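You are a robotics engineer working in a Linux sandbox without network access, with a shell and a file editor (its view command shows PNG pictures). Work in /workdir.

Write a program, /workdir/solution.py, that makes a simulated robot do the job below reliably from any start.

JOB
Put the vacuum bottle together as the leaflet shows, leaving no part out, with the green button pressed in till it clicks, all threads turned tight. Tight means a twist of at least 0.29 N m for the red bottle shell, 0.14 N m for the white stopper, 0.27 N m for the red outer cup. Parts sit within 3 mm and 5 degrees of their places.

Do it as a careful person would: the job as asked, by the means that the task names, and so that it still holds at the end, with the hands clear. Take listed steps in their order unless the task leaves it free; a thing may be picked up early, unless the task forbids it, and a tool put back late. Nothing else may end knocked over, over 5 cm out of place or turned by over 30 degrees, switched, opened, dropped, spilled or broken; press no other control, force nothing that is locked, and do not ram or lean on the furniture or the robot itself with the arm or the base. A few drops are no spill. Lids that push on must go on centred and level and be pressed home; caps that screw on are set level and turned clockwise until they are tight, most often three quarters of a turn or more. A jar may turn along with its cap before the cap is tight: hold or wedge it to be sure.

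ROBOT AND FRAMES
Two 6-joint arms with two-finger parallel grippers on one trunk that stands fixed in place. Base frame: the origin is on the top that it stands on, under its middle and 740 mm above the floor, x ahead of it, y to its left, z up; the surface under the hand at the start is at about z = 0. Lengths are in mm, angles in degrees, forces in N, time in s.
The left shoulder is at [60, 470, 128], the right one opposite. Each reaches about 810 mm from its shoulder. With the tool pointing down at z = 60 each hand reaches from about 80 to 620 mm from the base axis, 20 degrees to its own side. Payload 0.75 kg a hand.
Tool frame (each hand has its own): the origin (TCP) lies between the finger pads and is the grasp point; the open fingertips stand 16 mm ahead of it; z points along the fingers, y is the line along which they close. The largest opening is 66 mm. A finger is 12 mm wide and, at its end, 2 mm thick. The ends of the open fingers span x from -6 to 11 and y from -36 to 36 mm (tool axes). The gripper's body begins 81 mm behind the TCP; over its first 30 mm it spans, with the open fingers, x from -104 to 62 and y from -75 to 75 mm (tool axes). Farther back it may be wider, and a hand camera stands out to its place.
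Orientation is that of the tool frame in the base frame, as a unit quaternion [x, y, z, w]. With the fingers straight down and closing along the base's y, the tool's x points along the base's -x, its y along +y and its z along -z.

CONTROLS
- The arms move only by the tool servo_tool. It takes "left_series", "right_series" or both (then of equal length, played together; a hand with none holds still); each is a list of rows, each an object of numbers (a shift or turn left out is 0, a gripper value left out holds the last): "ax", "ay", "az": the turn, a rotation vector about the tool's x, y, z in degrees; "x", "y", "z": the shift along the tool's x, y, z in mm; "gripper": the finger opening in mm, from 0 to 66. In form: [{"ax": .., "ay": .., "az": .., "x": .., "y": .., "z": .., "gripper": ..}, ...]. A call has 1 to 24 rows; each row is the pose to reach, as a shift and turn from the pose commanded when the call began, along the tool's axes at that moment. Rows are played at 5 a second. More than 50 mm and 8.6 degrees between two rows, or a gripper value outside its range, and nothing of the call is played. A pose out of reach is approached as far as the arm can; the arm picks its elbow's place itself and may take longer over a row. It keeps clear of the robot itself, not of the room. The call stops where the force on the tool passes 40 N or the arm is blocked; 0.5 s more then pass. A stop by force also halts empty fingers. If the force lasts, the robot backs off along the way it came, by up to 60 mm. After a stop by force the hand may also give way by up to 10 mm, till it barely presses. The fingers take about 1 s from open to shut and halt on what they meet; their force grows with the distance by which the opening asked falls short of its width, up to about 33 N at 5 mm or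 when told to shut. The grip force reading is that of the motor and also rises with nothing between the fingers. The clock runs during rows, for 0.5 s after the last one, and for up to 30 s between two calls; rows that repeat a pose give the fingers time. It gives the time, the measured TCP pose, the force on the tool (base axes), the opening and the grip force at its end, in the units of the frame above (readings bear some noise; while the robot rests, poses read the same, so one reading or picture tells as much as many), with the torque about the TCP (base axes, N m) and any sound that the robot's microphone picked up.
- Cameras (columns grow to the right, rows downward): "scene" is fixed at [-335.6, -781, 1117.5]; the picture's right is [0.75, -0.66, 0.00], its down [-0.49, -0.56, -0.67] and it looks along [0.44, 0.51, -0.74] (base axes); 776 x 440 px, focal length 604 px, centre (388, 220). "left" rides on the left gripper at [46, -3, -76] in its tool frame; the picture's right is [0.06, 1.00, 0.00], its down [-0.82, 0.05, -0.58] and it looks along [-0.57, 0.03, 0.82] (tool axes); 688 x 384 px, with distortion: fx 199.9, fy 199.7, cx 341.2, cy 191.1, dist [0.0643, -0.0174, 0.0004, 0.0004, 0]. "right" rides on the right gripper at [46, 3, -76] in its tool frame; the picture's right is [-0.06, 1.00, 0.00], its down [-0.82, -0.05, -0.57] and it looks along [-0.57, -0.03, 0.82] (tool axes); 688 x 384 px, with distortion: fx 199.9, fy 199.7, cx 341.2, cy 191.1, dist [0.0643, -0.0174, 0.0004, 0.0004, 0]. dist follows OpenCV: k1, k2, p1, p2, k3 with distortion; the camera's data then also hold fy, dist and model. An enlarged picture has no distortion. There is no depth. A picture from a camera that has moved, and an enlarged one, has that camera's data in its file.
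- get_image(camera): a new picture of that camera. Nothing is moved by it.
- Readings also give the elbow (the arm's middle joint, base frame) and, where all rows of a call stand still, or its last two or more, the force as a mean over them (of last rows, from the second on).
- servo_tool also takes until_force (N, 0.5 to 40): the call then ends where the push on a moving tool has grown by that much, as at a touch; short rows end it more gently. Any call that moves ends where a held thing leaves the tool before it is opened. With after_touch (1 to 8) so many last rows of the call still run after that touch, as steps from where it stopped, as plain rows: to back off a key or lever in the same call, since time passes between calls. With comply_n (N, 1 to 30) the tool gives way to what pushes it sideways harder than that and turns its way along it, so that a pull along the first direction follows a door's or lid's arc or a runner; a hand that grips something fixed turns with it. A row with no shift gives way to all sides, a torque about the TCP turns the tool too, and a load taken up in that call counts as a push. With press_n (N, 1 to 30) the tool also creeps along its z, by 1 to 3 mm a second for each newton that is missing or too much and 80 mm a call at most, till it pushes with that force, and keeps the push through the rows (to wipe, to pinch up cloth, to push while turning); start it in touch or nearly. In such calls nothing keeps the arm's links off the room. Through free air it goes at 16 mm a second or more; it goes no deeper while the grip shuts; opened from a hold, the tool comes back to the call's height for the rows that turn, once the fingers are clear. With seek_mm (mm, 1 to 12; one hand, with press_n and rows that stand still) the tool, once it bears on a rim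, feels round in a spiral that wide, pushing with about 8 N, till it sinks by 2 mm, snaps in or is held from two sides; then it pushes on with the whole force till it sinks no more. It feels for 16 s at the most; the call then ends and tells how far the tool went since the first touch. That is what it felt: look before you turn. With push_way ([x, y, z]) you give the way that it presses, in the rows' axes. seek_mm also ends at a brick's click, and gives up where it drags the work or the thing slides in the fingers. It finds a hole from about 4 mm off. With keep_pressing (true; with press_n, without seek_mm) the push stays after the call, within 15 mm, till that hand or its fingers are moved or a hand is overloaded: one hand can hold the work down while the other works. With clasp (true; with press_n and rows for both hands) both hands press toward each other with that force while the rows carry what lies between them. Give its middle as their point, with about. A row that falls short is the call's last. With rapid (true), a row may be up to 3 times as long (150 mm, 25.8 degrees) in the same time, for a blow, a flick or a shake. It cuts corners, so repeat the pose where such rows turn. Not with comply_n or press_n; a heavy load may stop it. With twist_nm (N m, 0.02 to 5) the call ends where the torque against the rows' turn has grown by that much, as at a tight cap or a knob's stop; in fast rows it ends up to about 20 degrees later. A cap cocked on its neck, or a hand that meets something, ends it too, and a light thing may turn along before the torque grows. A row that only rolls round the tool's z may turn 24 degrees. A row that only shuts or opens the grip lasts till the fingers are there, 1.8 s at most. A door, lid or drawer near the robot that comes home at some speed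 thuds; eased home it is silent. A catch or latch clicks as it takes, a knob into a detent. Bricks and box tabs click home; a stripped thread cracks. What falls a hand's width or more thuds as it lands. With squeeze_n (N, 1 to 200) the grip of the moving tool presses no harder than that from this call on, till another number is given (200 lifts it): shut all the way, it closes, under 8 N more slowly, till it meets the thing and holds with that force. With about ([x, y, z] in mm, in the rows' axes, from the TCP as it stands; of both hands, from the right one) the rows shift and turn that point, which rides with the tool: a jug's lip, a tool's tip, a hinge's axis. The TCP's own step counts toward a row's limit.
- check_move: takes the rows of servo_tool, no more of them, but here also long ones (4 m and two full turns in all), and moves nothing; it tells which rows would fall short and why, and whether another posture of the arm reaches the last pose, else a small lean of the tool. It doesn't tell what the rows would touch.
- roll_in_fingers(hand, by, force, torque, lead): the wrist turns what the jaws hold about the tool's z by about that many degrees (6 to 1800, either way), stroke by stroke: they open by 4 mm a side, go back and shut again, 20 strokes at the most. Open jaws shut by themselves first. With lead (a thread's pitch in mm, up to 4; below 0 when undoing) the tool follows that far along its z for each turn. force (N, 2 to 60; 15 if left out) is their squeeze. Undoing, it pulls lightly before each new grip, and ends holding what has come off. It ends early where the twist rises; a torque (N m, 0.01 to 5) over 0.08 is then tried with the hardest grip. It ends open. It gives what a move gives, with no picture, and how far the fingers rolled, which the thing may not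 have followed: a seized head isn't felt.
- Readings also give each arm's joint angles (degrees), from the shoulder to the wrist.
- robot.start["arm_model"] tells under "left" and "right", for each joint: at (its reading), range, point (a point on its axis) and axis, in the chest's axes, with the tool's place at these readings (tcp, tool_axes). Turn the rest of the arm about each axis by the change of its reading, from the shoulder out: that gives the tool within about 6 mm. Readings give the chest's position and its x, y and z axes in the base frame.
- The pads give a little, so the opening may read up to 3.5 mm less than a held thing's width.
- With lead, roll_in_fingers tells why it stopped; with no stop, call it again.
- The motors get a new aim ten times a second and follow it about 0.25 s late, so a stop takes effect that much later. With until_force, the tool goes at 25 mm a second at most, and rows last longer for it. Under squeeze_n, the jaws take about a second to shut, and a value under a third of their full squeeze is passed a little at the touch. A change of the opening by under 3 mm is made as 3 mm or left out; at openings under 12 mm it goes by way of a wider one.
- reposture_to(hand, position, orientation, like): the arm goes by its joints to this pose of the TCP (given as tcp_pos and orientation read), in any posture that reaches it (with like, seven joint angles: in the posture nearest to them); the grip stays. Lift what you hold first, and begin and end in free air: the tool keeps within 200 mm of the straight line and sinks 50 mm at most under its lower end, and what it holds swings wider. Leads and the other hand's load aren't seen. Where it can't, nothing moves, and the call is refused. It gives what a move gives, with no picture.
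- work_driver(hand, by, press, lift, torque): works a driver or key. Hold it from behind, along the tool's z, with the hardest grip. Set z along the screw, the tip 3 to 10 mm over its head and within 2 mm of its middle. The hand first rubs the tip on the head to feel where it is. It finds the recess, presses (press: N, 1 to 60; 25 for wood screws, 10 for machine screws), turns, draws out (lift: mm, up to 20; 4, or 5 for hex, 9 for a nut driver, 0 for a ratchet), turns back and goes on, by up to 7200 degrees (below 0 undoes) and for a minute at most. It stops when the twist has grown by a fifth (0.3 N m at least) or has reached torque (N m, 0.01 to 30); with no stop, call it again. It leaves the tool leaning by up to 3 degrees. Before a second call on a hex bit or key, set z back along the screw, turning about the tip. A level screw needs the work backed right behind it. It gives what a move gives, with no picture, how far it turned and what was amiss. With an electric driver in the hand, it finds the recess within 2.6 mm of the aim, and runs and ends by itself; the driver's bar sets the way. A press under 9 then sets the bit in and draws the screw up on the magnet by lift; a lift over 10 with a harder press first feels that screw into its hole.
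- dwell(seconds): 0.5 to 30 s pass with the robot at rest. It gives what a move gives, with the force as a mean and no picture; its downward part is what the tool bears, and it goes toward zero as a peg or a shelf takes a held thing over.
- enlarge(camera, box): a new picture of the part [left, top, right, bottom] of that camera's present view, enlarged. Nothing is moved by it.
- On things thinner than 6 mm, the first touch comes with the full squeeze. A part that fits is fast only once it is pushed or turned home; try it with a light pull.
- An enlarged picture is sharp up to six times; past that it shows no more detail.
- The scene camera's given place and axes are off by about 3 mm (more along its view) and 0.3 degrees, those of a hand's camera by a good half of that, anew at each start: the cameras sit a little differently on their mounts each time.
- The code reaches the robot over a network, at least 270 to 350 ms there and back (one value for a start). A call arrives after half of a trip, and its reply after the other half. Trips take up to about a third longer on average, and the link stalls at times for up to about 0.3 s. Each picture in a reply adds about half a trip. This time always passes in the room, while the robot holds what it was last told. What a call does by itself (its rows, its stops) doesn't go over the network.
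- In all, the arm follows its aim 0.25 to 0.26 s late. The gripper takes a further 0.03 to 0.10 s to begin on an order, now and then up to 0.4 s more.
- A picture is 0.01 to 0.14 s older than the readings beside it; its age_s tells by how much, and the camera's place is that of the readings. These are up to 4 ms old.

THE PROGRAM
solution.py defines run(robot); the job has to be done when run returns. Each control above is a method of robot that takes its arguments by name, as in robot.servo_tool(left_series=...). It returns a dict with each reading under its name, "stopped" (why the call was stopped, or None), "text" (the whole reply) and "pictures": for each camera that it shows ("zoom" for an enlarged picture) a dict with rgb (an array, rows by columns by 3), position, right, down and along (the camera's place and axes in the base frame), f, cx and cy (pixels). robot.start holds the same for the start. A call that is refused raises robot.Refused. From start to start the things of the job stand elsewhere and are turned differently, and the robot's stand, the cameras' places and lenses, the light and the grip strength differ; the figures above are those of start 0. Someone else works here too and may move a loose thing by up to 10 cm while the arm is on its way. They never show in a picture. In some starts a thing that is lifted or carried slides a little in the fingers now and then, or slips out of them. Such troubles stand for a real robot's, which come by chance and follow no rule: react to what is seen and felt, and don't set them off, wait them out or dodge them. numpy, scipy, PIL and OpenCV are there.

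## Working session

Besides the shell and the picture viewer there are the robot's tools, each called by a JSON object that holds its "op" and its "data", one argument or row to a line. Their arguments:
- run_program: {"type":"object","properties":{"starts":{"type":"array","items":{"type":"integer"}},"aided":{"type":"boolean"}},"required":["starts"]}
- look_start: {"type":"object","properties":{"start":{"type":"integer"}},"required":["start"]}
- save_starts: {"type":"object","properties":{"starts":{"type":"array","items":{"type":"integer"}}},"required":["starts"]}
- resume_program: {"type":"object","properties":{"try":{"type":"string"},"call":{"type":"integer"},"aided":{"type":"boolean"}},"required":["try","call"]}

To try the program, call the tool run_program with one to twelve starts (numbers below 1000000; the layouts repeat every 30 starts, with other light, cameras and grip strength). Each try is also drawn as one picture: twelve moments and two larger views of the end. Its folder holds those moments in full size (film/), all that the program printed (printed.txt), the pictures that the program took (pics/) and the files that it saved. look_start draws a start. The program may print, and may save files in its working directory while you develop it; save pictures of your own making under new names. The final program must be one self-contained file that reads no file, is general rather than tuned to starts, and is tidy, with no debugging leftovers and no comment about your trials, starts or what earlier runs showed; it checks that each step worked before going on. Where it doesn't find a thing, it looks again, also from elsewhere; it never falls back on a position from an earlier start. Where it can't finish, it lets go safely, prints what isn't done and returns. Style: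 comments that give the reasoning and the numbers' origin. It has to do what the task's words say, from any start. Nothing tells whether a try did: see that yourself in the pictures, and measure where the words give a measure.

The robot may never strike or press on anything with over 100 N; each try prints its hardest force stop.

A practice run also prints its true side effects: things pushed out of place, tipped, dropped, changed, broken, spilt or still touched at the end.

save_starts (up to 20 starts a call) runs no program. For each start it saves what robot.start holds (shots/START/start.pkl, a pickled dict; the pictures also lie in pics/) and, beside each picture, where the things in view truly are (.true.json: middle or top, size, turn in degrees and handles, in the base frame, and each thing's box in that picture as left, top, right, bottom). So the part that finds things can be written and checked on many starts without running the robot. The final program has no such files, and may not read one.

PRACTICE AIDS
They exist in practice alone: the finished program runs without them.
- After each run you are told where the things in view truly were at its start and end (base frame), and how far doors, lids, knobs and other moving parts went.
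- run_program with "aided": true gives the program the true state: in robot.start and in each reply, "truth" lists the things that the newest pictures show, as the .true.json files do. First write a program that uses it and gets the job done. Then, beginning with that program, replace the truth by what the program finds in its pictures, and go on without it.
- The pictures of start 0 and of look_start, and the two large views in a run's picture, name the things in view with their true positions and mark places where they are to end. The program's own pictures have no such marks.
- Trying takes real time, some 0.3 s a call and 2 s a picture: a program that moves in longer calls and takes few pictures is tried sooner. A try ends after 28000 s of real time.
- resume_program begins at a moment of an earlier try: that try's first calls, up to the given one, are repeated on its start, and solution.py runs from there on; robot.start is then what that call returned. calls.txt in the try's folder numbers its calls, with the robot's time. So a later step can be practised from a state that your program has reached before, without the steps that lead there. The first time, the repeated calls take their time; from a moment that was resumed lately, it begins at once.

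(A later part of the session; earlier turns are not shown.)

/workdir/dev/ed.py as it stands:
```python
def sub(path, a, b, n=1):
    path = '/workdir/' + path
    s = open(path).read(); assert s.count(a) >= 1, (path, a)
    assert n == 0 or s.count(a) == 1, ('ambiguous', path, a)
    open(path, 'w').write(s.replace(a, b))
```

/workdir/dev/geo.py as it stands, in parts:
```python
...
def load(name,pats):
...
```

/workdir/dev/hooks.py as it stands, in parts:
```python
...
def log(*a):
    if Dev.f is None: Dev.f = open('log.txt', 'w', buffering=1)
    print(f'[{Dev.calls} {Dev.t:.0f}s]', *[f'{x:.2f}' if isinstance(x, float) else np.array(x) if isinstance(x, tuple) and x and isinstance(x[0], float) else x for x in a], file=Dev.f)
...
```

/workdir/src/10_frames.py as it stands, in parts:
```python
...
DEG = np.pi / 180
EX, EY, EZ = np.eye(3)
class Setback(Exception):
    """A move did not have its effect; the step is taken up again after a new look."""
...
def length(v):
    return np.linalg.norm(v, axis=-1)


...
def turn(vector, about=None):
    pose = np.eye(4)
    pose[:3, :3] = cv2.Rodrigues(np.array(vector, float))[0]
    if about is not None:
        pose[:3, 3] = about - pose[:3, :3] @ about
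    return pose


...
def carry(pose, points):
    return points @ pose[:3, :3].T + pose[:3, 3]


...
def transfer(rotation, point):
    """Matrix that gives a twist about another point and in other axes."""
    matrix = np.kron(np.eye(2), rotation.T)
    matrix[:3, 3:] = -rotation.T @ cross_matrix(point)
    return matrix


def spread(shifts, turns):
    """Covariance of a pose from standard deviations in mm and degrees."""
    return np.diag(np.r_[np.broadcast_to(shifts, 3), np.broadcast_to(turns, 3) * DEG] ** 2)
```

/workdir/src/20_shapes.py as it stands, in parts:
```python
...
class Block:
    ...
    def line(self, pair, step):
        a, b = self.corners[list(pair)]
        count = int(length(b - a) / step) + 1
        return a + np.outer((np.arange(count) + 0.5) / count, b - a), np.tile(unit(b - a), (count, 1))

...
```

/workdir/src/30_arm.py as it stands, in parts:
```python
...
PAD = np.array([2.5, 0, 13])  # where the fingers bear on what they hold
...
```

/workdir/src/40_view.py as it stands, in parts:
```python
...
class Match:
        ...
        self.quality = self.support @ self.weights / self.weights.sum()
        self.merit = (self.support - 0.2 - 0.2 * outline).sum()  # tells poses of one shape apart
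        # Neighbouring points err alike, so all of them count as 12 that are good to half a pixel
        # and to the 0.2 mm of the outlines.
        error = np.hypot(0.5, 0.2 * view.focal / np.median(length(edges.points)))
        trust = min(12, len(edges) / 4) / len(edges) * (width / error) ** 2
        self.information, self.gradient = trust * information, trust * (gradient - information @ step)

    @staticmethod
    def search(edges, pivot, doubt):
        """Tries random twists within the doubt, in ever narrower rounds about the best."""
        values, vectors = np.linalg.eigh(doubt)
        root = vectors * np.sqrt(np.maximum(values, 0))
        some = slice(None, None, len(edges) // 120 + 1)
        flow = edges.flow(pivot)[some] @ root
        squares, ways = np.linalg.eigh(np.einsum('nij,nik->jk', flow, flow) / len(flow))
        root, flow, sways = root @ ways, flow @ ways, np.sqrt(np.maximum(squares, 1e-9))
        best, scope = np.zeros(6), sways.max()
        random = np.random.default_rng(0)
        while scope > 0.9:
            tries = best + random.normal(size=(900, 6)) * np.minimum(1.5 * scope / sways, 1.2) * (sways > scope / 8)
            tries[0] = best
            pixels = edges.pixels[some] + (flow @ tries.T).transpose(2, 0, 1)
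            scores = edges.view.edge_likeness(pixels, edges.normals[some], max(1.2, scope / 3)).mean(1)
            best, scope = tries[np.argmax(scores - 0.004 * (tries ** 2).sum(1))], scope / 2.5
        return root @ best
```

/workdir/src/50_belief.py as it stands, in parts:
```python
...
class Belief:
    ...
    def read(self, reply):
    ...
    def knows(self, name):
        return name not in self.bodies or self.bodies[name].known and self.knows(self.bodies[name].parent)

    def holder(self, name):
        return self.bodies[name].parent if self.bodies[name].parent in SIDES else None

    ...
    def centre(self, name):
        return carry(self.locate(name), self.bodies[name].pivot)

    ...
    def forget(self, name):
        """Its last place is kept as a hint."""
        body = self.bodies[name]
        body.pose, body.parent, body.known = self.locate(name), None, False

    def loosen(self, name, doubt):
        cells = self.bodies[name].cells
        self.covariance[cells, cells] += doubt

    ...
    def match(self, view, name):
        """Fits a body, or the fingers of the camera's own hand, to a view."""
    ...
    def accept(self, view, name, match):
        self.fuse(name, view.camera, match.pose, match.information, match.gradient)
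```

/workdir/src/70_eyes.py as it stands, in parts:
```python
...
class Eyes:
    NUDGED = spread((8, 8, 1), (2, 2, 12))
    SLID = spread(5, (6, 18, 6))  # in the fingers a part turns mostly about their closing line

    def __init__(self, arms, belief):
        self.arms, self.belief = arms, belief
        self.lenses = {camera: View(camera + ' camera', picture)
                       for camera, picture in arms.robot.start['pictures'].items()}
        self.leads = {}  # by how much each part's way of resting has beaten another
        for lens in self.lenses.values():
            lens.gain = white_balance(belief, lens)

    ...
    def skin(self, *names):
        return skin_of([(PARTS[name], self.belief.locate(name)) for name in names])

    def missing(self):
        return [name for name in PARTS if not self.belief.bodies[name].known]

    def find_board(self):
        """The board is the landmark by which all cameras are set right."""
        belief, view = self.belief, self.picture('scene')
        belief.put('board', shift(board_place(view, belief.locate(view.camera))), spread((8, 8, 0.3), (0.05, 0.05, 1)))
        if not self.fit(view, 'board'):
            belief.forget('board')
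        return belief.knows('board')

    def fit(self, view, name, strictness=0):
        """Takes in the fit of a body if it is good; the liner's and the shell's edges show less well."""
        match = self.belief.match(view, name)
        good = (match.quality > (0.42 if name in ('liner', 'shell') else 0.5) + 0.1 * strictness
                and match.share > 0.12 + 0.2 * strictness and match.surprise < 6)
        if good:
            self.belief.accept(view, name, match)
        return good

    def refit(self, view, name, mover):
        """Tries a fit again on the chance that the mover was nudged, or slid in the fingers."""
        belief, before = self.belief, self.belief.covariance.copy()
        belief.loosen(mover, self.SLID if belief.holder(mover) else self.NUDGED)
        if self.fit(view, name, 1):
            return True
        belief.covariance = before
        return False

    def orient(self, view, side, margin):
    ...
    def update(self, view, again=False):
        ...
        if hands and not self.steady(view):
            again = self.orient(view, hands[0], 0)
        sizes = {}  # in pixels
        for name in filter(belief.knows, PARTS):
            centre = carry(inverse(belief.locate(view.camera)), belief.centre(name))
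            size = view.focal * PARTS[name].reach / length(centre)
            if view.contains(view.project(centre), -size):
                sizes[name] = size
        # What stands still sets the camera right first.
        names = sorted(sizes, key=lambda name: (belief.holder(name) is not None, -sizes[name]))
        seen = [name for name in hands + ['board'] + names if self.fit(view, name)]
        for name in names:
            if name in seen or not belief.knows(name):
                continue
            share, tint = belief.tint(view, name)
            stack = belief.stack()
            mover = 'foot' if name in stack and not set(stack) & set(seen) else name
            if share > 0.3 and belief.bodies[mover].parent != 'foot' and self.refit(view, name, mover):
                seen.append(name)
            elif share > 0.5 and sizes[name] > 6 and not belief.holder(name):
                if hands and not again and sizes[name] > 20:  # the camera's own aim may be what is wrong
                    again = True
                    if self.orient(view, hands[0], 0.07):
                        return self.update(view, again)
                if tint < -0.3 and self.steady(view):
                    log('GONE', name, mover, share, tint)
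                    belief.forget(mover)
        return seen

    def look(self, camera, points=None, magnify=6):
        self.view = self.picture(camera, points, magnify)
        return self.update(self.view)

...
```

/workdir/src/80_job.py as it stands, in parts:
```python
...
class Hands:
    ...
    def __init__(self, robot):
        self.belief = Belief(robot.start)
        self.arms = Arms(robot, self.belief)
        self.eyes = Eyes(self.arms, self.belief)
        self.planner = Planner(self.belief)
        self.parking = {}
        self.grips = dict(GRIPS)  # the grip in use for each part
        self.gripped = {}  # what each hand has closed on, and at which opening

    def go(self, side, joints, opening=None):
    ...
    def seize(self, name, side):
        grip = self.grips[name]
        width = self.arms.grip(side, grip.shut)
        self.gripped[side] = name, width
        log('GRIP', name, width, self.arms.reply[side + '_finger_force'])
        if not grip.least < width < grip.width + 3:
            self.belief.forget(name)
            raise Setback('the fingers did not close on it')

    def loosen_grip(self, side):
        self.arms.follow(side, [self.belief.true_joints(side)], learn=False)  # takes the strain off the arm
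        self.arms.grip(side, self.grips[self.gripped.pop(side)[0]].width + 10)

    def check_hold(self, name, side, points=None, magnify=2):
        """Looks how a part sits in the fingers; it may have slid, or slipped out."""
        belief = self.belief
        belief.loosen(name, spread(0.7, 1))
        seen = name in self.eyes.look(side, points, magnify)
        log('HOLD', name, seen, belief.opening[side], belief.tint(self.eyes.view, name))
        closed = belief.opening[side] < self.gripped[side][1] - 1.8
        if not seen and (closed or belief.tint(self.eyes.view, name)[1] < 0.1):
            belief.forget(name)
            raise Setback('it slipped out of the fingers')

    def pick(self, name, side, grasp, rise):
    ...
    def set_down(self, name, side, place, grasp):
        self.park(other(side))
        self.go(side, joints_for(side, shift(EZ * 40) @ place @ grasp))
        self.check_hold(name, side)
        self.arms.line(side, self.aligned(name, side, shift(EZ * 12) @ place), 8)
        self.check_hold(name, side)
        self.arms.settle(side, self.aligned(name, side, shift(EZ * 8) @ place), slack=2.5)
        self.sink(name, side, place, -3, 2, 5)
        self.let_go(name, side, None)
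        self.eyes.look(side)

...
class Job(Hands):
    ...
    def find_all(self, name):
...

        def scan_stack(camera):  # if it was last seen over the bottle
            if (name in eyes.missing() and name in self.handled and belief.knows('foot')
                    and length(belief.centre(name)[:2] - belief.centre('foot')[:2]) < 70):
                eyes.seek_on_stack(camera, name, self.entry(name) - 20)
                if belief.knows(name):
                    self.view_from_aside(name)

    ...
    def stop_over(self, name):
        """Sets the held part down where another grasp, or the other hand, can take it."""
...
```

```bash
cd /workdir; cat dev/lib.py | head -40; cat > dev/piv.py <<'EOF'
import sys, re, glob, pickle, os
sys.path.insert(0,'/workdir'); sys.path.insert(0,'/workdir/dev')
import numpy as np
for d in sorted(glob.glob('/workdir/runs/0[345]*_start*')):
    if len(sys.argv)>1 and not any(a in d for a in sys.argv[1:]): continue
    if not os.path.exists(d+'/log.txt'): continue
    L=open(d+'/log.txt').read().split('\n')
    for i,l in enumerate(L):
        m=re.match(r'\[(\d+) \d+s\] GRIP (shell|liner) (\S+) (\S+)',l)
        if not m: continue
        n=int(m[1]); name=m[2]
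        tl=[]; first=None
        for l2 in L[i+1:i+200]:
            if 'PECK' in l2 or 'SETBACK' in l2 or 'SINK' in l2 or 'TURN' in l2: break
            m2=re.match(r'\[(\d+) \d+s\]\s+([+-]) '+name+r'\s+q(\S+).*tilt (\S+)/(\S+)',l2)
            if m2:
                if first is None: first=int(m2[1])
                tl.append(f'{m2[1]}{m2[2]}q{m2[3]} {m2[4]}/{m2[5]}')
        if first is None or float(tl[0].split()[1].split('/')[0])<45: continue
        try: s=pickle.load(open(f'{d}/s{first:03d}.pkl','rb'))['state']
        except Exception: continue
        p,T=s['bodies'][name][:2]
        lean=np.degrees(np.arctan2(T[0,2],-T[2,2]))
        Ti=np.linalg.inv(T); tip=(Ti@[3.5,0,16,1])[:3]
        print(os.path.basename(d)[:3],d.split('start')[1].ljust(5),name,p[0],f'lean {lean:4.0f} tip r{np.hypot(*tip[:2]):.0f} h{tip[2]:.0f}',m[3],m[4],' | '.join(tl))
EOF
python3 dev/piv.py
```

```text
import sys,glob,pickle,json,os
os.environ['OPENBLAS_NUM_THREADS']='1'
from PIL import Image
src='\n\n'.join(open(f).read() for f in sorted(glob.glob('/workdir/src/*.py')))+'\n'+open('/workdir/dev/hooks.py').read()
open('/tmp/libsrc.py','w').write(src);exec(compile(src,'/tmp/libsrc.py','exec'))
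Dev.f=sys.stdout;Dev.snap=False
def rundir(k):
    k=str(k);n,_,s=k.partition('_');return sorted(glob.glob(f'/workdir/runs/{int(n):03d}_start{s or "*"}'))[0]
def load_pic(d,n,kind='zoom'):
    calls=[x['n'] for x in pickle.load(open(d+'/data.pkl','rb')) if x['control']=='enlarge'];fs=sorted(glob.glob(d+'/pics/*_zoom.png'),key=lambda f:int(os.path.basename(f).split('_')[0]))
    f=fs[len(fs)-len(calls)+calls.index(n)];j=json.load(open(f[:-3]+'json'));j['rgb']=np.array(Image.open(f).convert('RGB'));return j
_B=None
def snapshot(k,n):
    global _B
    d=rundir(k);s=pickle.load(open(f'{d}/s{n:03d}.pkl','rb'))
    b=Belief(pickle.load(open('/workdir/shots/0/start.pkl','rb')) if _B is None else _B)
    if _B is None: _B=pickle.load(open('/workdir/shots/0/start.pkl','rb'))
    restore(b,s['state']);Dev.fresh=s['truth'];Dev.truth.update(s['truth'])
    return b,View(s['camera'],load_pic(d,n))
def crop(view,pieces,size=760,dots=True,gamma=.7):
    e=Edges(view,pieces,[]);lo,hi=e.pixels.min(0)-12,e.pixels.max(0)+12;c=(lo+hi)/2;s=size/(hi-lo).max();W=int(min(size,(hi-lo)[0]*s+20))
    M=np.array([[s,0,W/2-s*c[0]],[0,s,size/2-s*c[1]]])
    im=cv2.warpAffine((255*(view.rgb/255.)**gamma).astype(np.uint8),M,(W,size),flags=cv2.INTER_CUBIC)
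    if dots:
        for u in (e.pixels-c)*s+[W/2,size/2]: cv2.circle(im,tuple((u*16).astype(int)),14,(0,255,255),-1,cv2.LINE_AA,4)
    return im
def row(ims,out='/tmp/a.png'): cv2.imwrite(out,np.hstack(ims)[...,::-1])
036 63    shell l lean   60 tip r9 h145 48.50 24.80 377+q0.68 90.1/90 | 380+q0.60 0.3/1
036 64    shell l lean  -45 tip r6 h143 48.80 32.00 210+q0.55 89.5/90 | 213+q0.61 1.1/1
036 66    shell l lean   45 tip r5 h143 49.00 28.00 194+q0.67 90.0/90 | 198+q0.77 1.6/1
036 69    shell r lean   45 tip r7 h143 48.80 32.30 232+q0.71 89.9/90 | 236+q0.72 3.2/3
036 71    shell l lean   91 tip r10 h150 48.50 32.30 212+q0.57 90.0/90 | 216+q0.58 0.3/0
036 74    shell l lean  -44 tip r4 h144 49.40 26.00 245+q0.46 89.0/90 | 249+q0.54 1.6/2
036 75    shell l lean   90 tip r11 h150 48.50 26.00 207+q0.63 90.2/90 | 210+q0.65 6.2/6
036 76    shell l lean  -45 tip r7 h145 49.30 21.90 204+q0.51 90.0/90 | 207+q0.57 0.2/0
036 77    shell r lean   30 tip r3 h143 49.20 28.20 180+q0.71 89.4/90 | 183+q0.64 0.7/1
036 80    shell l lean   30 tip r4 h144 49.00 27.70 173+q0.78 89.5/90 | 177+q0.71 1.3/2
036 81    shell l lean   75 tip r10 h146 48.50 33.20 214+q0.63 89.9/90 | 217+q0.65 0.5/1
042 1000  shell r lean  -45 tip r6 h145 49.20 26.90 275+q0.51 89.1/90 | 278+q0.57 0.7/1
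042 1013  shell l lean  -91 tip r9 h148 48.50 32.40 223+q0.59 89.8/90 | 226+q0.61 0.3/0
042 1020  shell l lean   75 tip r9 h148 48.40 31.30 191+q0.61 90.2/90 | 195+q0.67 0.2/0
042 1022  shell l lean  -45 tip r5 h144 49.40 26.60 257+q0.49 89.8/90 | 260+q0.55 0.4/0
042 1044  shell l lean  -30 tip r3 h143 49.40 24.60 222+q0.54 89.3/90 | 225+q0.56 0.5/0
042 1058  shell l lean  -45 tip r4 h144 48.80 31.30 169+q0.42 89.1/90 | 173+q0.54 0.5/1
042 1069  shell l lean   90 tip r8 h151 49.20 31.30 227+q0.59 90.1/90 | 230+q0.62 0.3/0
042 1077  shell l lean  -90 tip r10 h149 48.60 32.50 245+q0.63 90.0/90
042 1079  shell l lean  -90 tip r9 h150 48.30 26.80 204+q0.64 88.9/89 | 207+q0.61 0.5/1
042 78    shell r lean   75 tip r11 h147 48.40 29.70 222+q0.64 89.9/90 | 226+q0.68 0.8/1
043 1000  shell r lean  -45 tip r3 h143 48.80 26.60 322+q0.44 89.7/90 | 325+q0.49 1.7/3
043 1007  liner l lean   45 tip r7 h133 31.60 27.20 114+q0.54 80.5/81 | 117-q0.37 7.4/7 | 117+q0.63 7.4/7
043 1007  shell r lean   30 tip r2 h143 49.30 27.30 229+q0.75 89.6/90 | 232+q0.75 0.2/0
043 1013  shell l lean  -90 tip r14 h148 47.70 32.10 230+q0.59 90.2/90 | 233+q0.57 0.5/1
043 1018  shell l lean   75 tip r12 h147 48.40 24.30 249-q0.19 90.1/73 | 249-q0.44 90.1/73
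043 1018  shell l lean   60 tip r7 h145 49.10 25.00 274+q0.70 89.6/90 | 277+q0.63 0.6/0
043 1022  shell l lean  -44 tip r5 h144 49.40 26.40 190+q0.48 89.1/90 | 193+q0.53 0.8/2
043 1044  shell l lean  -30 tip r3 h143 49.40 24.00 220+q0.53 89.7/90 | 223+q0.51 0.4/0
043 1058  shell l lean  -45 tip r3 h143 49.00 31.60 297+q0.45 89.2/90 | 301+q0.55 1.3/1
043 1076  shell l lean  -90 tip r10 h148 48.30 32.50 312-q0.33 89.6/71 | 312-q0.25 89.6/71 | 315-q0.30 0.6/33 | 315-q0.37 0.6/33
043 1077  liner r lean   30 tip r4 h132 31.70 32.10 146+q0.63 91.0/91 | 150+q0.71 1.5/1
043 1077  shell l lean  -90 tip r11 h148 48.20 33.00 268+q0.64 90.2/90 | 271+q0.58 0.7/0
043 1079  shell l lean  -90 tip r10 h148 49.10 26.30 199+q0.64 89.8/90 | 202+q0.60 0.4/1
043 78    liner r lean   75 tip r11 h135 31.40 29.40 119-q0.33 91.1/69 | 119-q0.31 91.1/69 | 122+q0.43 3.7/21
043 78    liner r lean  -60 tip r5 h133 32.10 29.20 168-q0.31 89.9/79 | 168-q0.31 89.9/79 | 171-q0.39 10.3/11 | 171+q0.59 10.3/11
043 78    shell r lean   60 tip r8 h144 49.10 28.60 303-q0.22 89.4/79 | 303-q0.28 89.4/79
```

```bash
cd /workdir; cat src/60_motion.py; V=1 dev/L 43_1058 56 100 | cut -c1-330
```

```text
# ---------------------------------------------------------------------------------------------
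# Moving the arms. Goals are true poses; the believed joint errors and the friction are made up for.

class Arms:
    # Each joint is a spring with friction: it sags under a part of the hand's weight, and it only
    # moves once its command leads it by some play, which grows with that weight's lever.
    STIFFNESS = np.array([200, 240, 190, 95, 95, 12]) * 1e3  # N mm per radian
    SAGGING_WEIGHT = np.array([0, 10, 6, 5, 5, 0])  # N
    RUBBING_WEIGHT = np.array([0, 6.5, 5.7, 3, 3, 0])  # N
    IDLE_PLAY = np.array([0.25, 0.02, 0.02, 0.11, 0.11, 0.21]) * DEG
    ROW_SHIFT, ROW_TURN, ROWS = 36, 7 * DEG, 24  # within what servo_tool allows

    def __init__(self, robot, belief):
        self.robot, self.belief = robot, belief
        self.reply = robot.start
        self.aim = dict(belief.joints)  # the last command
        self.adrift = set(SIDES)  # the arms whose last command is known to half a degree only
        self.bias = {side: np.zeros(6) for side in SIDES}  # the sag beyond what is foreseen
        self.sounds = []

    def call(self, control, **arguments):
        try:
            reply = getattr(self.robot, control)(**arguments)
        except self.robot.Refused as refusal:
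            self.adrift.update(SIDES)
            raise Setback(f'the robot refused: {refusal}') from refusal
        if control != 'enlarge':
            self.reply = reply
            self.belief.read(reply)
            self.sounds.append(str(reply.get('heard')))
        return reply

    def anchor(self, side):
        """Rows count from the last command, which is unknown at first and after a stop: this gives
        an absolute one."""
        self.aim[side] = self.belief.joints[side] + self.friction(side, self.belief.joints[side])[0]
        pose = tool_pose(side, self.aim[side])
        vector = cv2.Rodrigues(pose[:3, :3])[0].ravel()
        quaternion = np.r_[unit(vector) * np.sin(length(vector) / 2), np.cos(length(vector) / 2)]
        try:
            self.call('reposture_to', hand=side, position=pose[:3, 3].tolist(), orientation=quaternion.tolist(),
                      like=self.reply[side + '_joint angles'])
        except Setback:
            return  # the bias takes up the difference
        self.adrift.discard(side)
        self.bias[side] = np.zeros(6)

    def friction(self, side, joints):
        """The middle and the half width of the range in which a command may lead the joints at rest."""
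        lever = joint_twists(side, joints, carry(tool_pose(side, joints), -120 * EZ))[2] / self.STIFFNESS
        return lever * self.SAGGING_WEIGHT, self.IDLE_PLAY + abs(lever) * self.RUBBING_WEIGHT

    def between(self, side, start, end, pace=1.0):
        """Evenly spaced joint angles after start and up to end, close enough to be rows."""
        for count in itertools.count(1):
            steps = np.linspace(start, end, count + 1)
            poses = [tool_pose(side, joints) for joints in steps]
            twists = np.array([twist_between(a, b) for a, b in zip(poses, poses[1:])])
            if (length(twists[:, :3]).max() <= pace * self.ROW_SHIFT and abs(end - start).max() <= count * 10 * DEG
                    and length(twists[:, 3:]).max() <= pace * self.ROW_TURN):
                return list(steps[1:])

    def send(self, side, aims, opening=None, **options):
        """Commands joint angles, one row each. Returns whether the robot stopped short."""
        aims = [step for a, b in zip([self.aim[side]] + aims, aims) for step in self.between(side, a, b, 1.15)]
        size = -(-len(aims) // -(-len(aims) // (self.ROWS - 3)))
        for first in range(0, len(aims), size):
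            back = inverse(tool_pose(side, self.aim[side]))
            rows = []
            for self.aim[side] in aims[first:first + size]:
                twist = twist_between(np.eye(4), back @ tool_pose(side, self.aim[side])) / np.repeat([1, DEG], 3)
                rows.append(dict(zip(('x', 'y', 'z', 'ax', 'ay', 'az'), twist.tolist())))
                if opening is not None:
                    rows[-1]['gripper'] = float(opening)
            reply = self.call('servo_tool', **{side + '_series': rows}, **options)
            if reply['stopped'] or 'out of reach' in reply['text']:
                self.aim[side] = self.belief.joints[side]  # as the robot does after a stop
                self.adrift.add(side)
                return True
        return False

    def follow(self, side, path, push=0, learn=True, **options):
        """Takes an arm through true joint angles, with a downward push in N at each of them."""
        error, last = self.belief.joint_error(side), self.belief.joints[side]
        start, lead, aims = last, np.zeros(6), []
        for joints, force in zip(path, np.broadcast_to(push, len(path))):
            goal = joints - error
            moving = abs(goal - last) > 0.1 * DEG
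            lead, last = np.where(moving, np.sign(goal - last), lead), np.where(moving, goal, last)
            give = -force * joint_twists(side, joints, carry(tool_pose(side, joints), PAD))[2] / self.STIFFNESS
            lead = np.where(abs(give) > 0.1 * DEG, np.sign(give), lead)
            sag, play = self.friction(side, joints)
            aims.append(goal + sag + self.bias[side] + lead * play + give)
        stopped = self.send(side, aims + aims[-1:], **options)
        if learn and not stopped:  # what is left of a short move in free air shows an unforeseen sag
            miss = goal - self.belief.joints[side]
            telling = (lead != 0) & (abs(goal - start).max() < 12 * DEG)
            share = np.where(abs(miss) > 0.3 * DEG, 0.6, 0.25)  # less than that is mostly scatter
            self.bias[side] = np.clip(self.bias[side] + share * miss * telling, -0.9 * DEG, 0.9 * DEG)
        return stopped

    def travel(self, side, stations, pace=1.0, **options):
        if side in self.adrift:
            self.anchor(side)
        stations = [self.belief.true_joints(side)] + list(stations)
        path = [step for a, b in zip(stations, stations[1:]) for step in self.between(side, a, b, pace)]
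        self.bias[side] = self.bias[side] / 2
        if self.follow(side, path, **options):
            raise Setback('the arm was stopped on its way')

    def straight(self, side, goal, step=12, start=None):
        """The joint angles along a straight line of the fingertips."""
        start = self.belief.locate(side) if start is None else start
        twist = twist_between(start, goal, FINGERTIP)
        count = int(max(length(twist[:3]) / step, length(twist[3:]) / (4 * DEG))) + 1
        path = [joints_for(side, twisted(start, twist * (i + 1) / count, FINGERTIP)) for i in range(count)]
        if min(map(leeway, path)) < -5 * DEG:
            raise Setback('the hand cannot reach that far')
        return path

    def line(self, side, goal, step=12, **options):
        if self.follow(side, self.straight(side, goal, step), **options):
            raise Setback('the hand was stopped')

    def settle(self, side, goal, point=FINGERTIP, tolerance=0.8, slack=1.5):
        """Brings a point of the hand to its goal in free air, to within a tolerance sideways and a
        slack in height. The big joints stick and slip by a millimetre's worth, so the last bit is
        left to the wrist."""
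        for _ in range(5):
            joints, pose = self.belief.true_joints(side), self.belief.locate(side)
            miss = twist_between(pose, goal, point)
            if length(miss[:2]) < tolerance and abs(miss[2]) < slack and length(miss[3:]) < 1 * DEG:
                break
            change = joints_for(side, goal) - joints
            if abs(change).max() > 2 * DEG:
                self.line(side, goal, 6)
                continue
            rows = joint_twists(side, joints, carry(pose, point))
            rows, miss = (a / np.array([[0.3, 0.3, slack / 2, 0.5 * DEG, 0.5 * DEG, 1 * DEG]]).T
                          for a in (rows, miss[:, None]))
            options = []  # as few joints as will do: each that moves may miss by a tenth of a degree
            for used in itertools.product((0, 1), repeat=6):
                change = np.linalg.lstsq(rows * used, miss, rcond=None)[0]
                if (abs(change[:, 0]) > 0.1 * DEG).sum() == sum(used):
                    scatter = ((rows * used * 0.13 * DEG) ** 2).sum()
                    options.append((((rows @ change - miss) ** 2).sum() + scatter, change[:, 0]))
            change = min(options, key=lambda option: option[0])[1]
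            if not change.any():
                break
            self.follow(side, [joints + change])

    def grip(self, side, goal):
        """Moves the fingers alone and slowly, since a quick grip would shoot a round part out of them.
        The gripper makes no step under 3 mm as asked, and needs two more rows to arrive."""
        goal = np.clip(goal, 0, FULL_OPENING)
        for _ in range(2):
            start = self.belief.opening[side]
            widths = np.linspace(start, goal, int(abs(goal - start) / 3.2) + 1)[1:]
            if not len(widths):
                break
            rows = [{'gripper': float(width)} for width in (*widths, goal, goal)]
            if not self.call('servo_tool', **{side + '_series': rows})['stopped']:
                break
            self.aim[side] = self.belief.joints[side]
            self.adrift.add(side)
        return self.belief.opening[side]

    def twist(self, side):
        """The torque in N m against a clockwise turn of the hand."""
        return -tool_pose(side, self.belief.joints[side])[:3, 2] @ self.reply[side + '_wrist_torque']
[56 102s]   . servo l 2 tcp [188.6 106.4  40. ] lag [ 0.02 -0.83 -0.5   0.28 -0.04 -0.38] F [0.0, 0.5, -0.3] M [-0.06, -0.02, 0.07] w 66.00 0.10  
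[57 103s]   . servo l 2 tcp [188.9 106.8  39.9] lag [ 0.06 -0.81 -0.51  0.19 -0.47 -0.27] F [-0.2, -0.5, 0.1] M [0.08, 0.03, -0.04] w 66.00 0.10  
[58 105s]   . servo l 2 tcp [188.9 106.8  39.9] lag [ 0.01 -0.8  -0.52  0.39 -0.53 -0.4 ] F [-1.1, 1.1, 0.0] M [0.04, 0.05, -0.05] w 66.00 0.10  
[59 106s]   . servo l 2 tcp [190.  105.5  40.2] lag [ 0.02 -0.79 -0.56  0.16 -0.03 -0.05] F [0.0, -0.8, -0.6] M [0.04, 0.04, -0.03] w 66.00 0.00  
[60 108s]   . servo l 6 tcp [190.  105.5  40.2] lag [ 0.02 -0.79 -0.56  0.16 -0.03 -0.05] F [0.0, -1.4, -1.4] M [0.02, 0.01, 0.02] w 50.40 23.10 stopped in row 6 (left hand): the held thing left the tool; the commanded p
[60 108s] GRIP cushion 50.40 23.10
[61 110s]   . servo l 7 tcp [190.1 102.9  87.3] lag [ 0.11 -0.58 -0.73  0.32  0.04 -0.64] F [0.3, 0.4, -3.0] M [-0.06, -0.02, -0.06] w 50.40 23.30  
[62 110s] HOLD cushion False 50.40 [0.98 0.67]
[62 110s] HOVER cushion 0.91 0.00
[63 112s]   . repos l 0 tcp [190.4 103.5  87.7] lag [-0.01 -0.87 -0.45 -0.11 -0.13 -0.01] F [0.1, -1.1, -0.8] M [0.0, -0.04, 0.03] w 50.40 23.60  
[64 115s]   . servo l 10 tcp [309.7 -41.2  79.1] lag [ 0.25 -0.59 -0.92  0.34 -0.32 -0.5 ] F [-2.2, 4.9, 0.1] M [-0.06, 0.02, -0.04] w 50.40 24.00  
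[65 115s] HOLD cushion False 50.40 [0.98 0.65]
[65 115s] PECK cushion 12 [0. 0. 0.]
[66 115s] MISS [  0.47   2.48 -16.21] [-0.29 -0.05 -0.  ] sd [2.37 2.24 2.4 ]
[67 118s]   . servo l 4 tcp [308.6 -39.6  67.1] lag [ 0.3  -1.24  0.27  0.38 -0.57 -0.42] F [1.1, -2.2, 1.5] M [0.09, 0.03, -0.01] w 50.40 23.50  
[68 120s]   . servo l 2 tcp [308.7 -39.5  67.1] lag [ 0.03 -1.27 -0.54  0.46 -0.25 -0.53] F [0.4, 0.4, -0.7] M [-0.04, 0.02, -0.02] w 50.40 23.50  
[69 121s]   . servo l 2 tcp [308.7 -39.5  67.1] lag [ 0.01 -1.29 -0.49  0.57 -0.28 -0.71] F [0.6, 0.3, -0.1] M [0.0, 0.01, -0.02] w 50.40 23.80  
[70 122s]   . servo l 2 tcp [308.8 -39.5  67.1] lag [ 0.   -1.32 -0.44  0.64 -0.31 -0.93] F [0.9, -1.7, 0.5] M [0.01, 0.01, -0.03] w 50.40 23.80  
[71 123s]   . servo l 2 tcp [308.9 -39.4  67.1] lag [ 0.03 -1.29 -0.5   0.59 -0.29 -0.99] F [1.0, -1.4, -0.5] M [0.02, 0.04, -0.01] w 50.40 23.90  
[72 123s] HOLD cushion False 50.40 [0.98 0.65]
[72 123s] MISS [ 0.66  0.13 -2.37] [-0.06 -0.02  0.  ] sd [2.44 2.34 2.49]
[73 126s]   . servo l 6 tcp [309.1 -38.2  57.2] lag [ 0.1  -0.35 -0.57  0.04  0.07 -0.49] F [-0.1, -0.5, 1.3] M [0.03, 0.03, 0.0] w 50.40 23.40  
[73 126s] SINK cushion to 11.37 F 0 got [-0.48  1.14  8.91]
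[74 128s]   . servo l 5 tcp [310.1 -40.4  53.7] lag [ 0.06 -0.24 -0.64  0.02  0.08 -0.09] F [-0.2, 0.1, 1.9] M [0.06, 0.04, -0.03] w 50.40 24.10  
[74 128s] SINK cushion to 4.00 F 0 got [ 0.61 -1.43  5.42]
[75 130s]   . servo l 4 tcp [309.7 -39.4  50.6] lag [ 0.04 -0.61 -1.04  0.1  -0.01 -0.26] F [-1.7, 5.3, -0.7] M [-0.05, 0.0, -0.02] w 50.40 23.50  
[75 130s] SINK cushion to 4.00 F 0 got [ 0.07 -0.09  2.27]
[76 132s]   . servo l 5 tcp [310.4 -39.9  48.8] lag [ 0.12 -0.14  0.13 -0.16 -0.4  -0.46] F [0.0, -0.7, 11.8] M [0.37, -0.03, 0.02] w 50.60 24.00  
[76 132s] SINK cushion to -3.00 F 0 got [ 1.   -0.78  0.43]
[77 133s]   . servo l 4 tcp [310.5 -40.   48.6] lag [ 0.36  0.43  0.42 -0.34 -0.01 -0.16] F [-0.7, 0.8, 12.3] M [0.13, -0.09, 0.0] w 50.40 23.70  
[77 133s] SINK cushion to -3.00 F 4 got [ 1.1  -0.91  0.33]
[78 135s]   . servo l 4 tcp [310.5 -40.   48.6] lag [ 0.1   0.97  0.82 -0.39  0.23 -0.15] F [1.2, -3.3, 14.5] M [0.23, -0.1, -0.03] w 50.40 23.90  
[78 135s] SINK cushion to -3.00 F 8 got [ 1.11 -0.9   0.32]
[79 135s] HOLD cushion True 50.40 [0.93 0.83]
[79 135s] DOWN? cushion [ 7.22 -5.97  7.57]
[79 135s] SETBACK cushion it does not go down to its seat
[80 135s] HOLD cushion True 50.40 [0.94 0.67]
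[81 138s]   . servo l 7 tcp [310.3 -39.9  87. ] lag [ 0.03 -2.07 -1.21  0.03  0.1   0.3 ] F [0.5, -1.3, -2.5] M [-0.01, -0.04, 0.02] w 50.40 23.90  
[81 138s] STEP cushion 3 
[81 138s] HOVER cushion 1.00 0.00
[82 143s]   . servo l 18 tcp [309.3 -36.3  85.7] lag [ 0.3  -0.59 -1.03 -0.02  0.03  0.22] F [-3.4, 6.2, -0.9] M [0.0, -0.01, 0.05] w 50.40 23.70  
[83 143s] HOLD cushion True 50.40 [0.97 0.84]
[83 143s] PECK cushion 12 [0. 0. 0.]
[84 143s] MISS [ -0.71   0.17 -13.09] [-0.79  0.26 -0.  ] sd [0.29 0.39 0.57]
[85 146s]   . servo l 4 tcp [308.7 -33.4  70.8] lag [ 0.33 -2.03 -0.63 -0.21  0.26  0.24] F [3.1, -5.3, -0.3] M [0.03, 0.0, 0.01] w 50.40 23.30  
[86 148s]   . servo l 2 tcp [308.5 -32.4  71.1] lag [ 0.02 -2.4  -0.93 -0.05 -0.1  -0.07] F [0.5, -1.0, -3.3] M [-0.04, 0.04, 0.01] w 50.40 23.70  
[87 149s]   . servo l 2 tcp [310.6 -34.6  75. ] lag [ 0.01 -1.32 -1.18 -0.15  0.19 -0.22] F [-2.3, 2.6, -1.6] M [-0.01, -0.03, -0.03] w 50.40 23.40  
[88 150s]   . servo l 2 tcp [308.7 -32.8  71.4] lag [ 0.03 -0.7  -0.65 -0.18 -0.26  0.19] F [-2.8, 5.4, -0.1] M [-0.01, -0.03, 0.02] w 50.40 23.60  
[89 151s]   . servo l 2 tcp [310.  -34.9  71.6] lag [ 0.05 -1.42 -0.8  -0.06 -0.06  0.06] F [-1.2, 1.7, -1.8] M [0.04, 0.05, 0.01] w 50.40 23.70  
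[90 151s] HOLD cushion False 50.40 [0.97 0.81]
[90 151s] MISS [-0.77  0.66  1.31] [-0.1   0.26 -0.  ] sd [0.76 0.8  1.  ]
[91 153s]   . servo l 2 tcp [310.1 -34.8  72. ] lag [ 0.02 -1.39 -0.75 -0.03  0.15 -0.04] F [1.7, -1.7, -0.3] M [0.02, 0.03, -0.06] w 50.40 23.80  
[92 155s]   . servo l 2 tcp [309.4 -33.8  71.9] lag [ 0.03 -1.35 -0.92 -0.24  0.01  0.47] F [-1.2, 2.1, -1.4] M [-0.03, -0.03, 0.06] w 50.40 23.70  
[93 155s] HOLD cushion False 50.40 [0.97 0.82]
[93 155s] MISS [-0.26 -0.39  0.67] [-0.33  0.06 -0.  ] sd [1.03 1.06 1.21]
[94 157s]   . servo l 6 tcp [309.5 -34.7  63. ] lag [ 0.09 -0.48 -0.62 -0.26  0.37  0.23] F [-1.0, 2.4, 0.5] M [0.02, -0.02, 0.02] w 50.40 23.90  
[94 157s] SINK cushion to 8.33 F 0 got [ 0.31 -0.74  7.15]
[95 159s]   . servo l 4 tcp [309.4 -34.6  59.5] lag [ 0.11 -0.32 -0.75 -0.31  0.57  0.3 ] F [0.6, -0.7, 1.0] M [0.1, 0.03, 0.03] w 50.40 23.50  
[95 159s] SINK cushion to 4.00 F 0 got [ 0.31 -0.69  3.66]
[96 161s]   . servo l 5 tcp [309.4 -36.5  54.9] lag [ 0.12 -0.17 -0.62 -0.06  0.69  0.17] F [0.7, -1.5, 3.7] M [0.05, -0.02, 0.03] w 50.40 23.50  
[96 161s] SINK cushion to -3.00 F 0 got [ 0.36 -2.92 -0.83]
[97 162s]   . servo l 4 tcp [309.2 -36.3  54.8] lag [ 0.39 -0.54 -1.    0.02  0.1   0.04] F [-3.8, 5.3, 0.4] M [-0.03, 0.0, 0.02] w 50.40 23.00  
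[97 162s] SINK cushion to -3.00 F 0 got [-0.06 -2.46 -1.02]
[98 164s]   . servo l 4 tcp [309.2 -36.5  54.4] lag [0.37 0.03 0.31 0.18 0.25 0.19] F [0.9, -3.5, 10.9] M [0.11, -0.03, -0.03] w 50.40 23.50  
[98 164s] SINK cushion to -3.00 F 4 got [-0.09 -2.75 -1.42]
[99 166s]   . servo l 4 tcp [309.2 -36.5  54.3] lag [0.35 0.6  0.61 0.44 0.52 0.01] F [1.7, -5.7, 13.5] M [0.06, -0.06, 0.06] w 50.40 23.60  
[99 166s] SINK cushion to -3.00 F 8 got [-0.12 -2.84 -1.43]
[100 166s] HOLD cushion False 50.40 [0.97 0.74]
[100 166s] DOWN? cushion [ 2.91 -1.17  0.66]
```

```bash
cd /workdir; cat > /tmp/e1.py <<'EOF'
import sys; sys.path.insert(0,'dev')
from ed import sub
sub('src/70_eyes.py', """    SLID = spread(5, (6, 18, 6))  # in the fingers a part turns mostly about their closing line
""", """    SLID = spread(4, (5, 7, 5))  # about the finger pads
""")
sub('src/70_eyes.py', '''    def fit(self, view, name, strictness=0):
        """Takes in the fit of a body if it is good; the liner's and the shell's edges show less well."""
        match = self.belief.match(view, name)
        good = (match.quality > (0.42 if name in ('liner', 'shell') else 0.5) + 0.1 * strictness
                and match.share > 0.12 + 0.2 * strictness and match.surprise < 6)
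        if good:
            self.belief.accept(view, name, match)
        return good

    def refit(self, view, name, mover):
        """Tries a fit again on the chance that the mover was nudged, or slid in the fingers."""
        belief, before = self.belief, self.belief.covariance.copy()
        belief.loosen(mover, self.SLID if belief.holder(mover) else self.NUDGED)
        if self.fit(view, name, 1):
            return True
        belief.covariance = before
        return False
''', '''    @staticmethod
    def good(name, match, strictness):
        """The liner's and the shell's edges show less well than the others'."""
        return (match.quality > (0.42 if name in TALL else 0.5) + 0.1 * strictness
                and match.share > 0.12 + 0.2 * strictness and match.surprise < 6)

    def fit(self, view, name, strictness=0):
        """Takes in the fit of a body if it is good."""
        match = self.belief.match(view, name)
        if good := self.good(name, match, strictness):
            self.belief.accept(view, name, match)
        return good

    def refit(self, view, name, mover):
        """Tries a fit again on the chance that the mover was nudged."""
        belief, before = self.belief, self.belief.covariance.copy()
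        belief.loosen(mover, self.NUDGED)
        if self.fit(view, name, 1):
            return True
        belief.covariance = before
        return False

    def fit_held(self, view, name):
        """A part that slides in the fingers mostly swings about their closing line. That is tried
        unless it fits well as it is, and believed if it fits clearly better."""
        belief, body = self.belief, self.belief.bodies[name]
        pose, before, match = body.pose, belief.covariance, belief.match(view, name)
        options = [(match.quality * (match.surprise < 6) + 0.1, pose, before)]
        for angle in range(-60, 61, 10) if options[0][0] < 0.7 and match.share > 0.3 else ():
            body.pose, belief.covariance = turn(EY * angle * DEG, PAD) @ pose, before.copy()
            lever = transfer(np.eye(3), carry(body.pose, body.pivot) - PAD)
            belief.loosen(name, lever @ self.SLID @ lever.T)
            match = belief.match(view, name)
            if self.good(name, match, 0.5):
                options.append((match.quality - abs(angle) / 1000, body.pose, belief.covariance))
        _, body.pose, belief.covariance = max(options, key=lambda option: option[0])
        log('SLID', name, np.array([o[0] for o in options])) if body.pose is not pose else 0
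        return self.fit(view, name)
''')
sub('src/70_eyes.py', '''        # What stands still sets the camera right first.
        names = sorted(sizes, key=lambda name: (belief.holder(name) is not None, -sizes[name]))
''', '''        # What stands still sets the camera right, before what is held is fitted.
        names = sorted((name for name in sizes if not belief.holder(name)), key=sizes.get, reverse=True)
''')
sub('src/70_eyes.py', '''            elif share > 0.5 and sizes[name] > 6 and not belief.holder(name):
''', '''            elif share > 0.5 and sizes[name] > 6 and not (name in stack and self.lost_over_stack()):
''')
sub('src/70_eyes.py', '''                    belief.forget(mover)
        return seen
''', '''                    belief.forget(mover)
        return seen + [name for name in sizes if belief.holder(name) and self.fit_held(view, name)]
''')
sub('src/70_eyes.py', '''    def find_board(self):
''', '''    def lost_over_stack(self):
        """The missing parts that were last seen over the bottle: they may have landed on it, and hide its top."""
        foot = self.belief.centre('foot')[:2]
        return [name for name in self.missing() if length(self.belief.centre(name)[:2] - foot) < 70]

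    def find_board(self):
''')
sub('src/80_job.py', '''        def scan_stack(camera):  # if it was last seen over the bottle
            if (name in eyes.missing() and name in self.handled and belief.knows('foot')
                    and length(belief.centre(name)[:2] - belief.centre('foot')[:2]) < 70):
''', '''        def scan_stack(camera):
            if belief.knows('foot') and name in self.handled and name in eyes.lost_over_stack():
''')
sub('src/80_job.py', '''        """Looks how a part sits in the fingers; it may have slid, or slipped out."""
        belief = self.belief
        belief.loosen(name, spread(0.7, 1))
        seen = name in self.eyes.look(side, points, magnify)
        log('HOLD', name, seen, belief.opening[side], belief.tint(self.eyes.view, name))
        closed = belief.opening[side] < self.gripped[side][1] - 1.8
        if not seen and (closed or belief.tint(self.eyes.view, name)[1] < 0.1):
            belief.forget(name)
            raise Setback('it slipped out of the fingers')
''', '''        """Looks how a part sits in the fingers, as it may have slid or slipped out. Returns whether that is clear."""
        belief, grip = self.belief, self.grips[name]
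        belief.loosen(name, spread(0.7, 1))
        seen = name in self.eyes.look(side, points, magnify)
        opening, tint = belief.opening[side], belief.tint(self.eyes.view, name)[1]
        log('HOLD', name, seen, opening, belief.tint(self.eyes.view, name))
        # Without a part the fingers close further, but hardly so where they only dented it.
        if opening < grip.least or opening < grip.shut + 1 and not seen and tint < 0.3:
            belief.forget(name)
            raise Setback('it slipped out of the fingers')
        return seen or name not in TALL and tint > 0.4
''')
sub('src/80_job.py', '''        self.gripped = {}  # what each hand has closed on, and at which opening
''', '''        self.gripped = {}  # what each hand has closed on
''')
sub('src/80_job.py', '''        self.gripped[side] = name, width
''', '''        self.gripped[side] = name
''')
sub('src/80_job.py', '''self.grips[self.gripped.pop(side)[0]].width''', '''self.grips[self.gripped.pop(side)].width''')
sub('src/80_job.py', '''        self.check_hold(name, side)
        for gate in fit.gates:
''', '''        if not (self.check_hold(name, side) or name in self.eyes.look('scene', self.eyes.skin(name, *self.done))):
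            return self.stop_over(name)  # brought down blindly, it might knock the liner over
        for gate in fit.gates:
''')
EOF
python3 /tmp/e1.py; grep -n "REVERSIBLE =" -B3 -A3 src/*.py; grep -n "'liner', 'shell'" src/*.py; grep -n "^PAD\|^FINGERTIP" src/*.py; grep -h "GRIP\|HOLD .* True" runs/0{36,42,43}_*/log.txt | sed -E 's/^\[[0-9]+ [0-9]+s\] //; s/ True//; s/ cup/cup/' | awk '{k=$1" "$2; v=$3; if(!(k in mn)||v<mn[k])mn[k]=v; if(v>mx[k])mx[k]=v} END{for(k in mn)print k,mn[k],mx[k]}' | sort -k2
```

```text
src/20_shapes.py-180-    'inner cup': Part('cream', 168, [(21.5, 0), (24, 0), (24, 41.8), (22, 44), (0, 44), (0, 41), (21.5, 41)]),
src/20_shapes.py-181-    'outer cup': Part('red', 151, [(26.5, 0), (29.5, 0), (29.5, 62.7), (27.6, 65), (0, 65), (0, 62), (26.5, 62)]),
src/20_shapes.py-182-}
src/20_shapes.py:183:REVERSIBLE = ('gasket', 'bumper')  # the same either way up
src/20_shapes.py-184-
src/20_shapes.py-185-
src/20_shapes.py-186-def assembly(names):
src/68_search.py:46:    if name not in ('foot', 'liner', 'shell', *REVERSIBLE):  # the tall ones do not stay on their necks
src/30_arm.py:83:FINGERTIP = np.array([3.6, 0, 16])
src/30_arm.py:84:PAD = np.array([2.5, 0, 13])  # where the fingers bear on what they hold
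GRIP bumper 2.40 4.70
HOLD bumper 2.40 4.70
GRIP button 16.20 16.80
HOLD button 16.20 16.80
GRIP cushion 50.00 55.00
HOLD cushion 50.40 55.00
HOLD gasket 2.50 4.80
GRIP gasket 2.90 4.70
GRIP innercup 46.00 47.00
HOLD innercup 46.00 47.00
GRIP liner 31.40 32.60
HOLD liner 31.40 32.60
HOLD outercup 56.90 57.90
GRIP outercup 56.90 58.00
GRIP ring 31.20 31.60
HOLD ring 31.20 31.60
GRIP shell 40.50 49.60
HOLD shell 47.20 49.40
GRIP stopper 37.60 39.20
HOLD stopper 37.60 39.20
HOLD strainer 27.40 31.60
GRIP strainer 30.00 32.10
```

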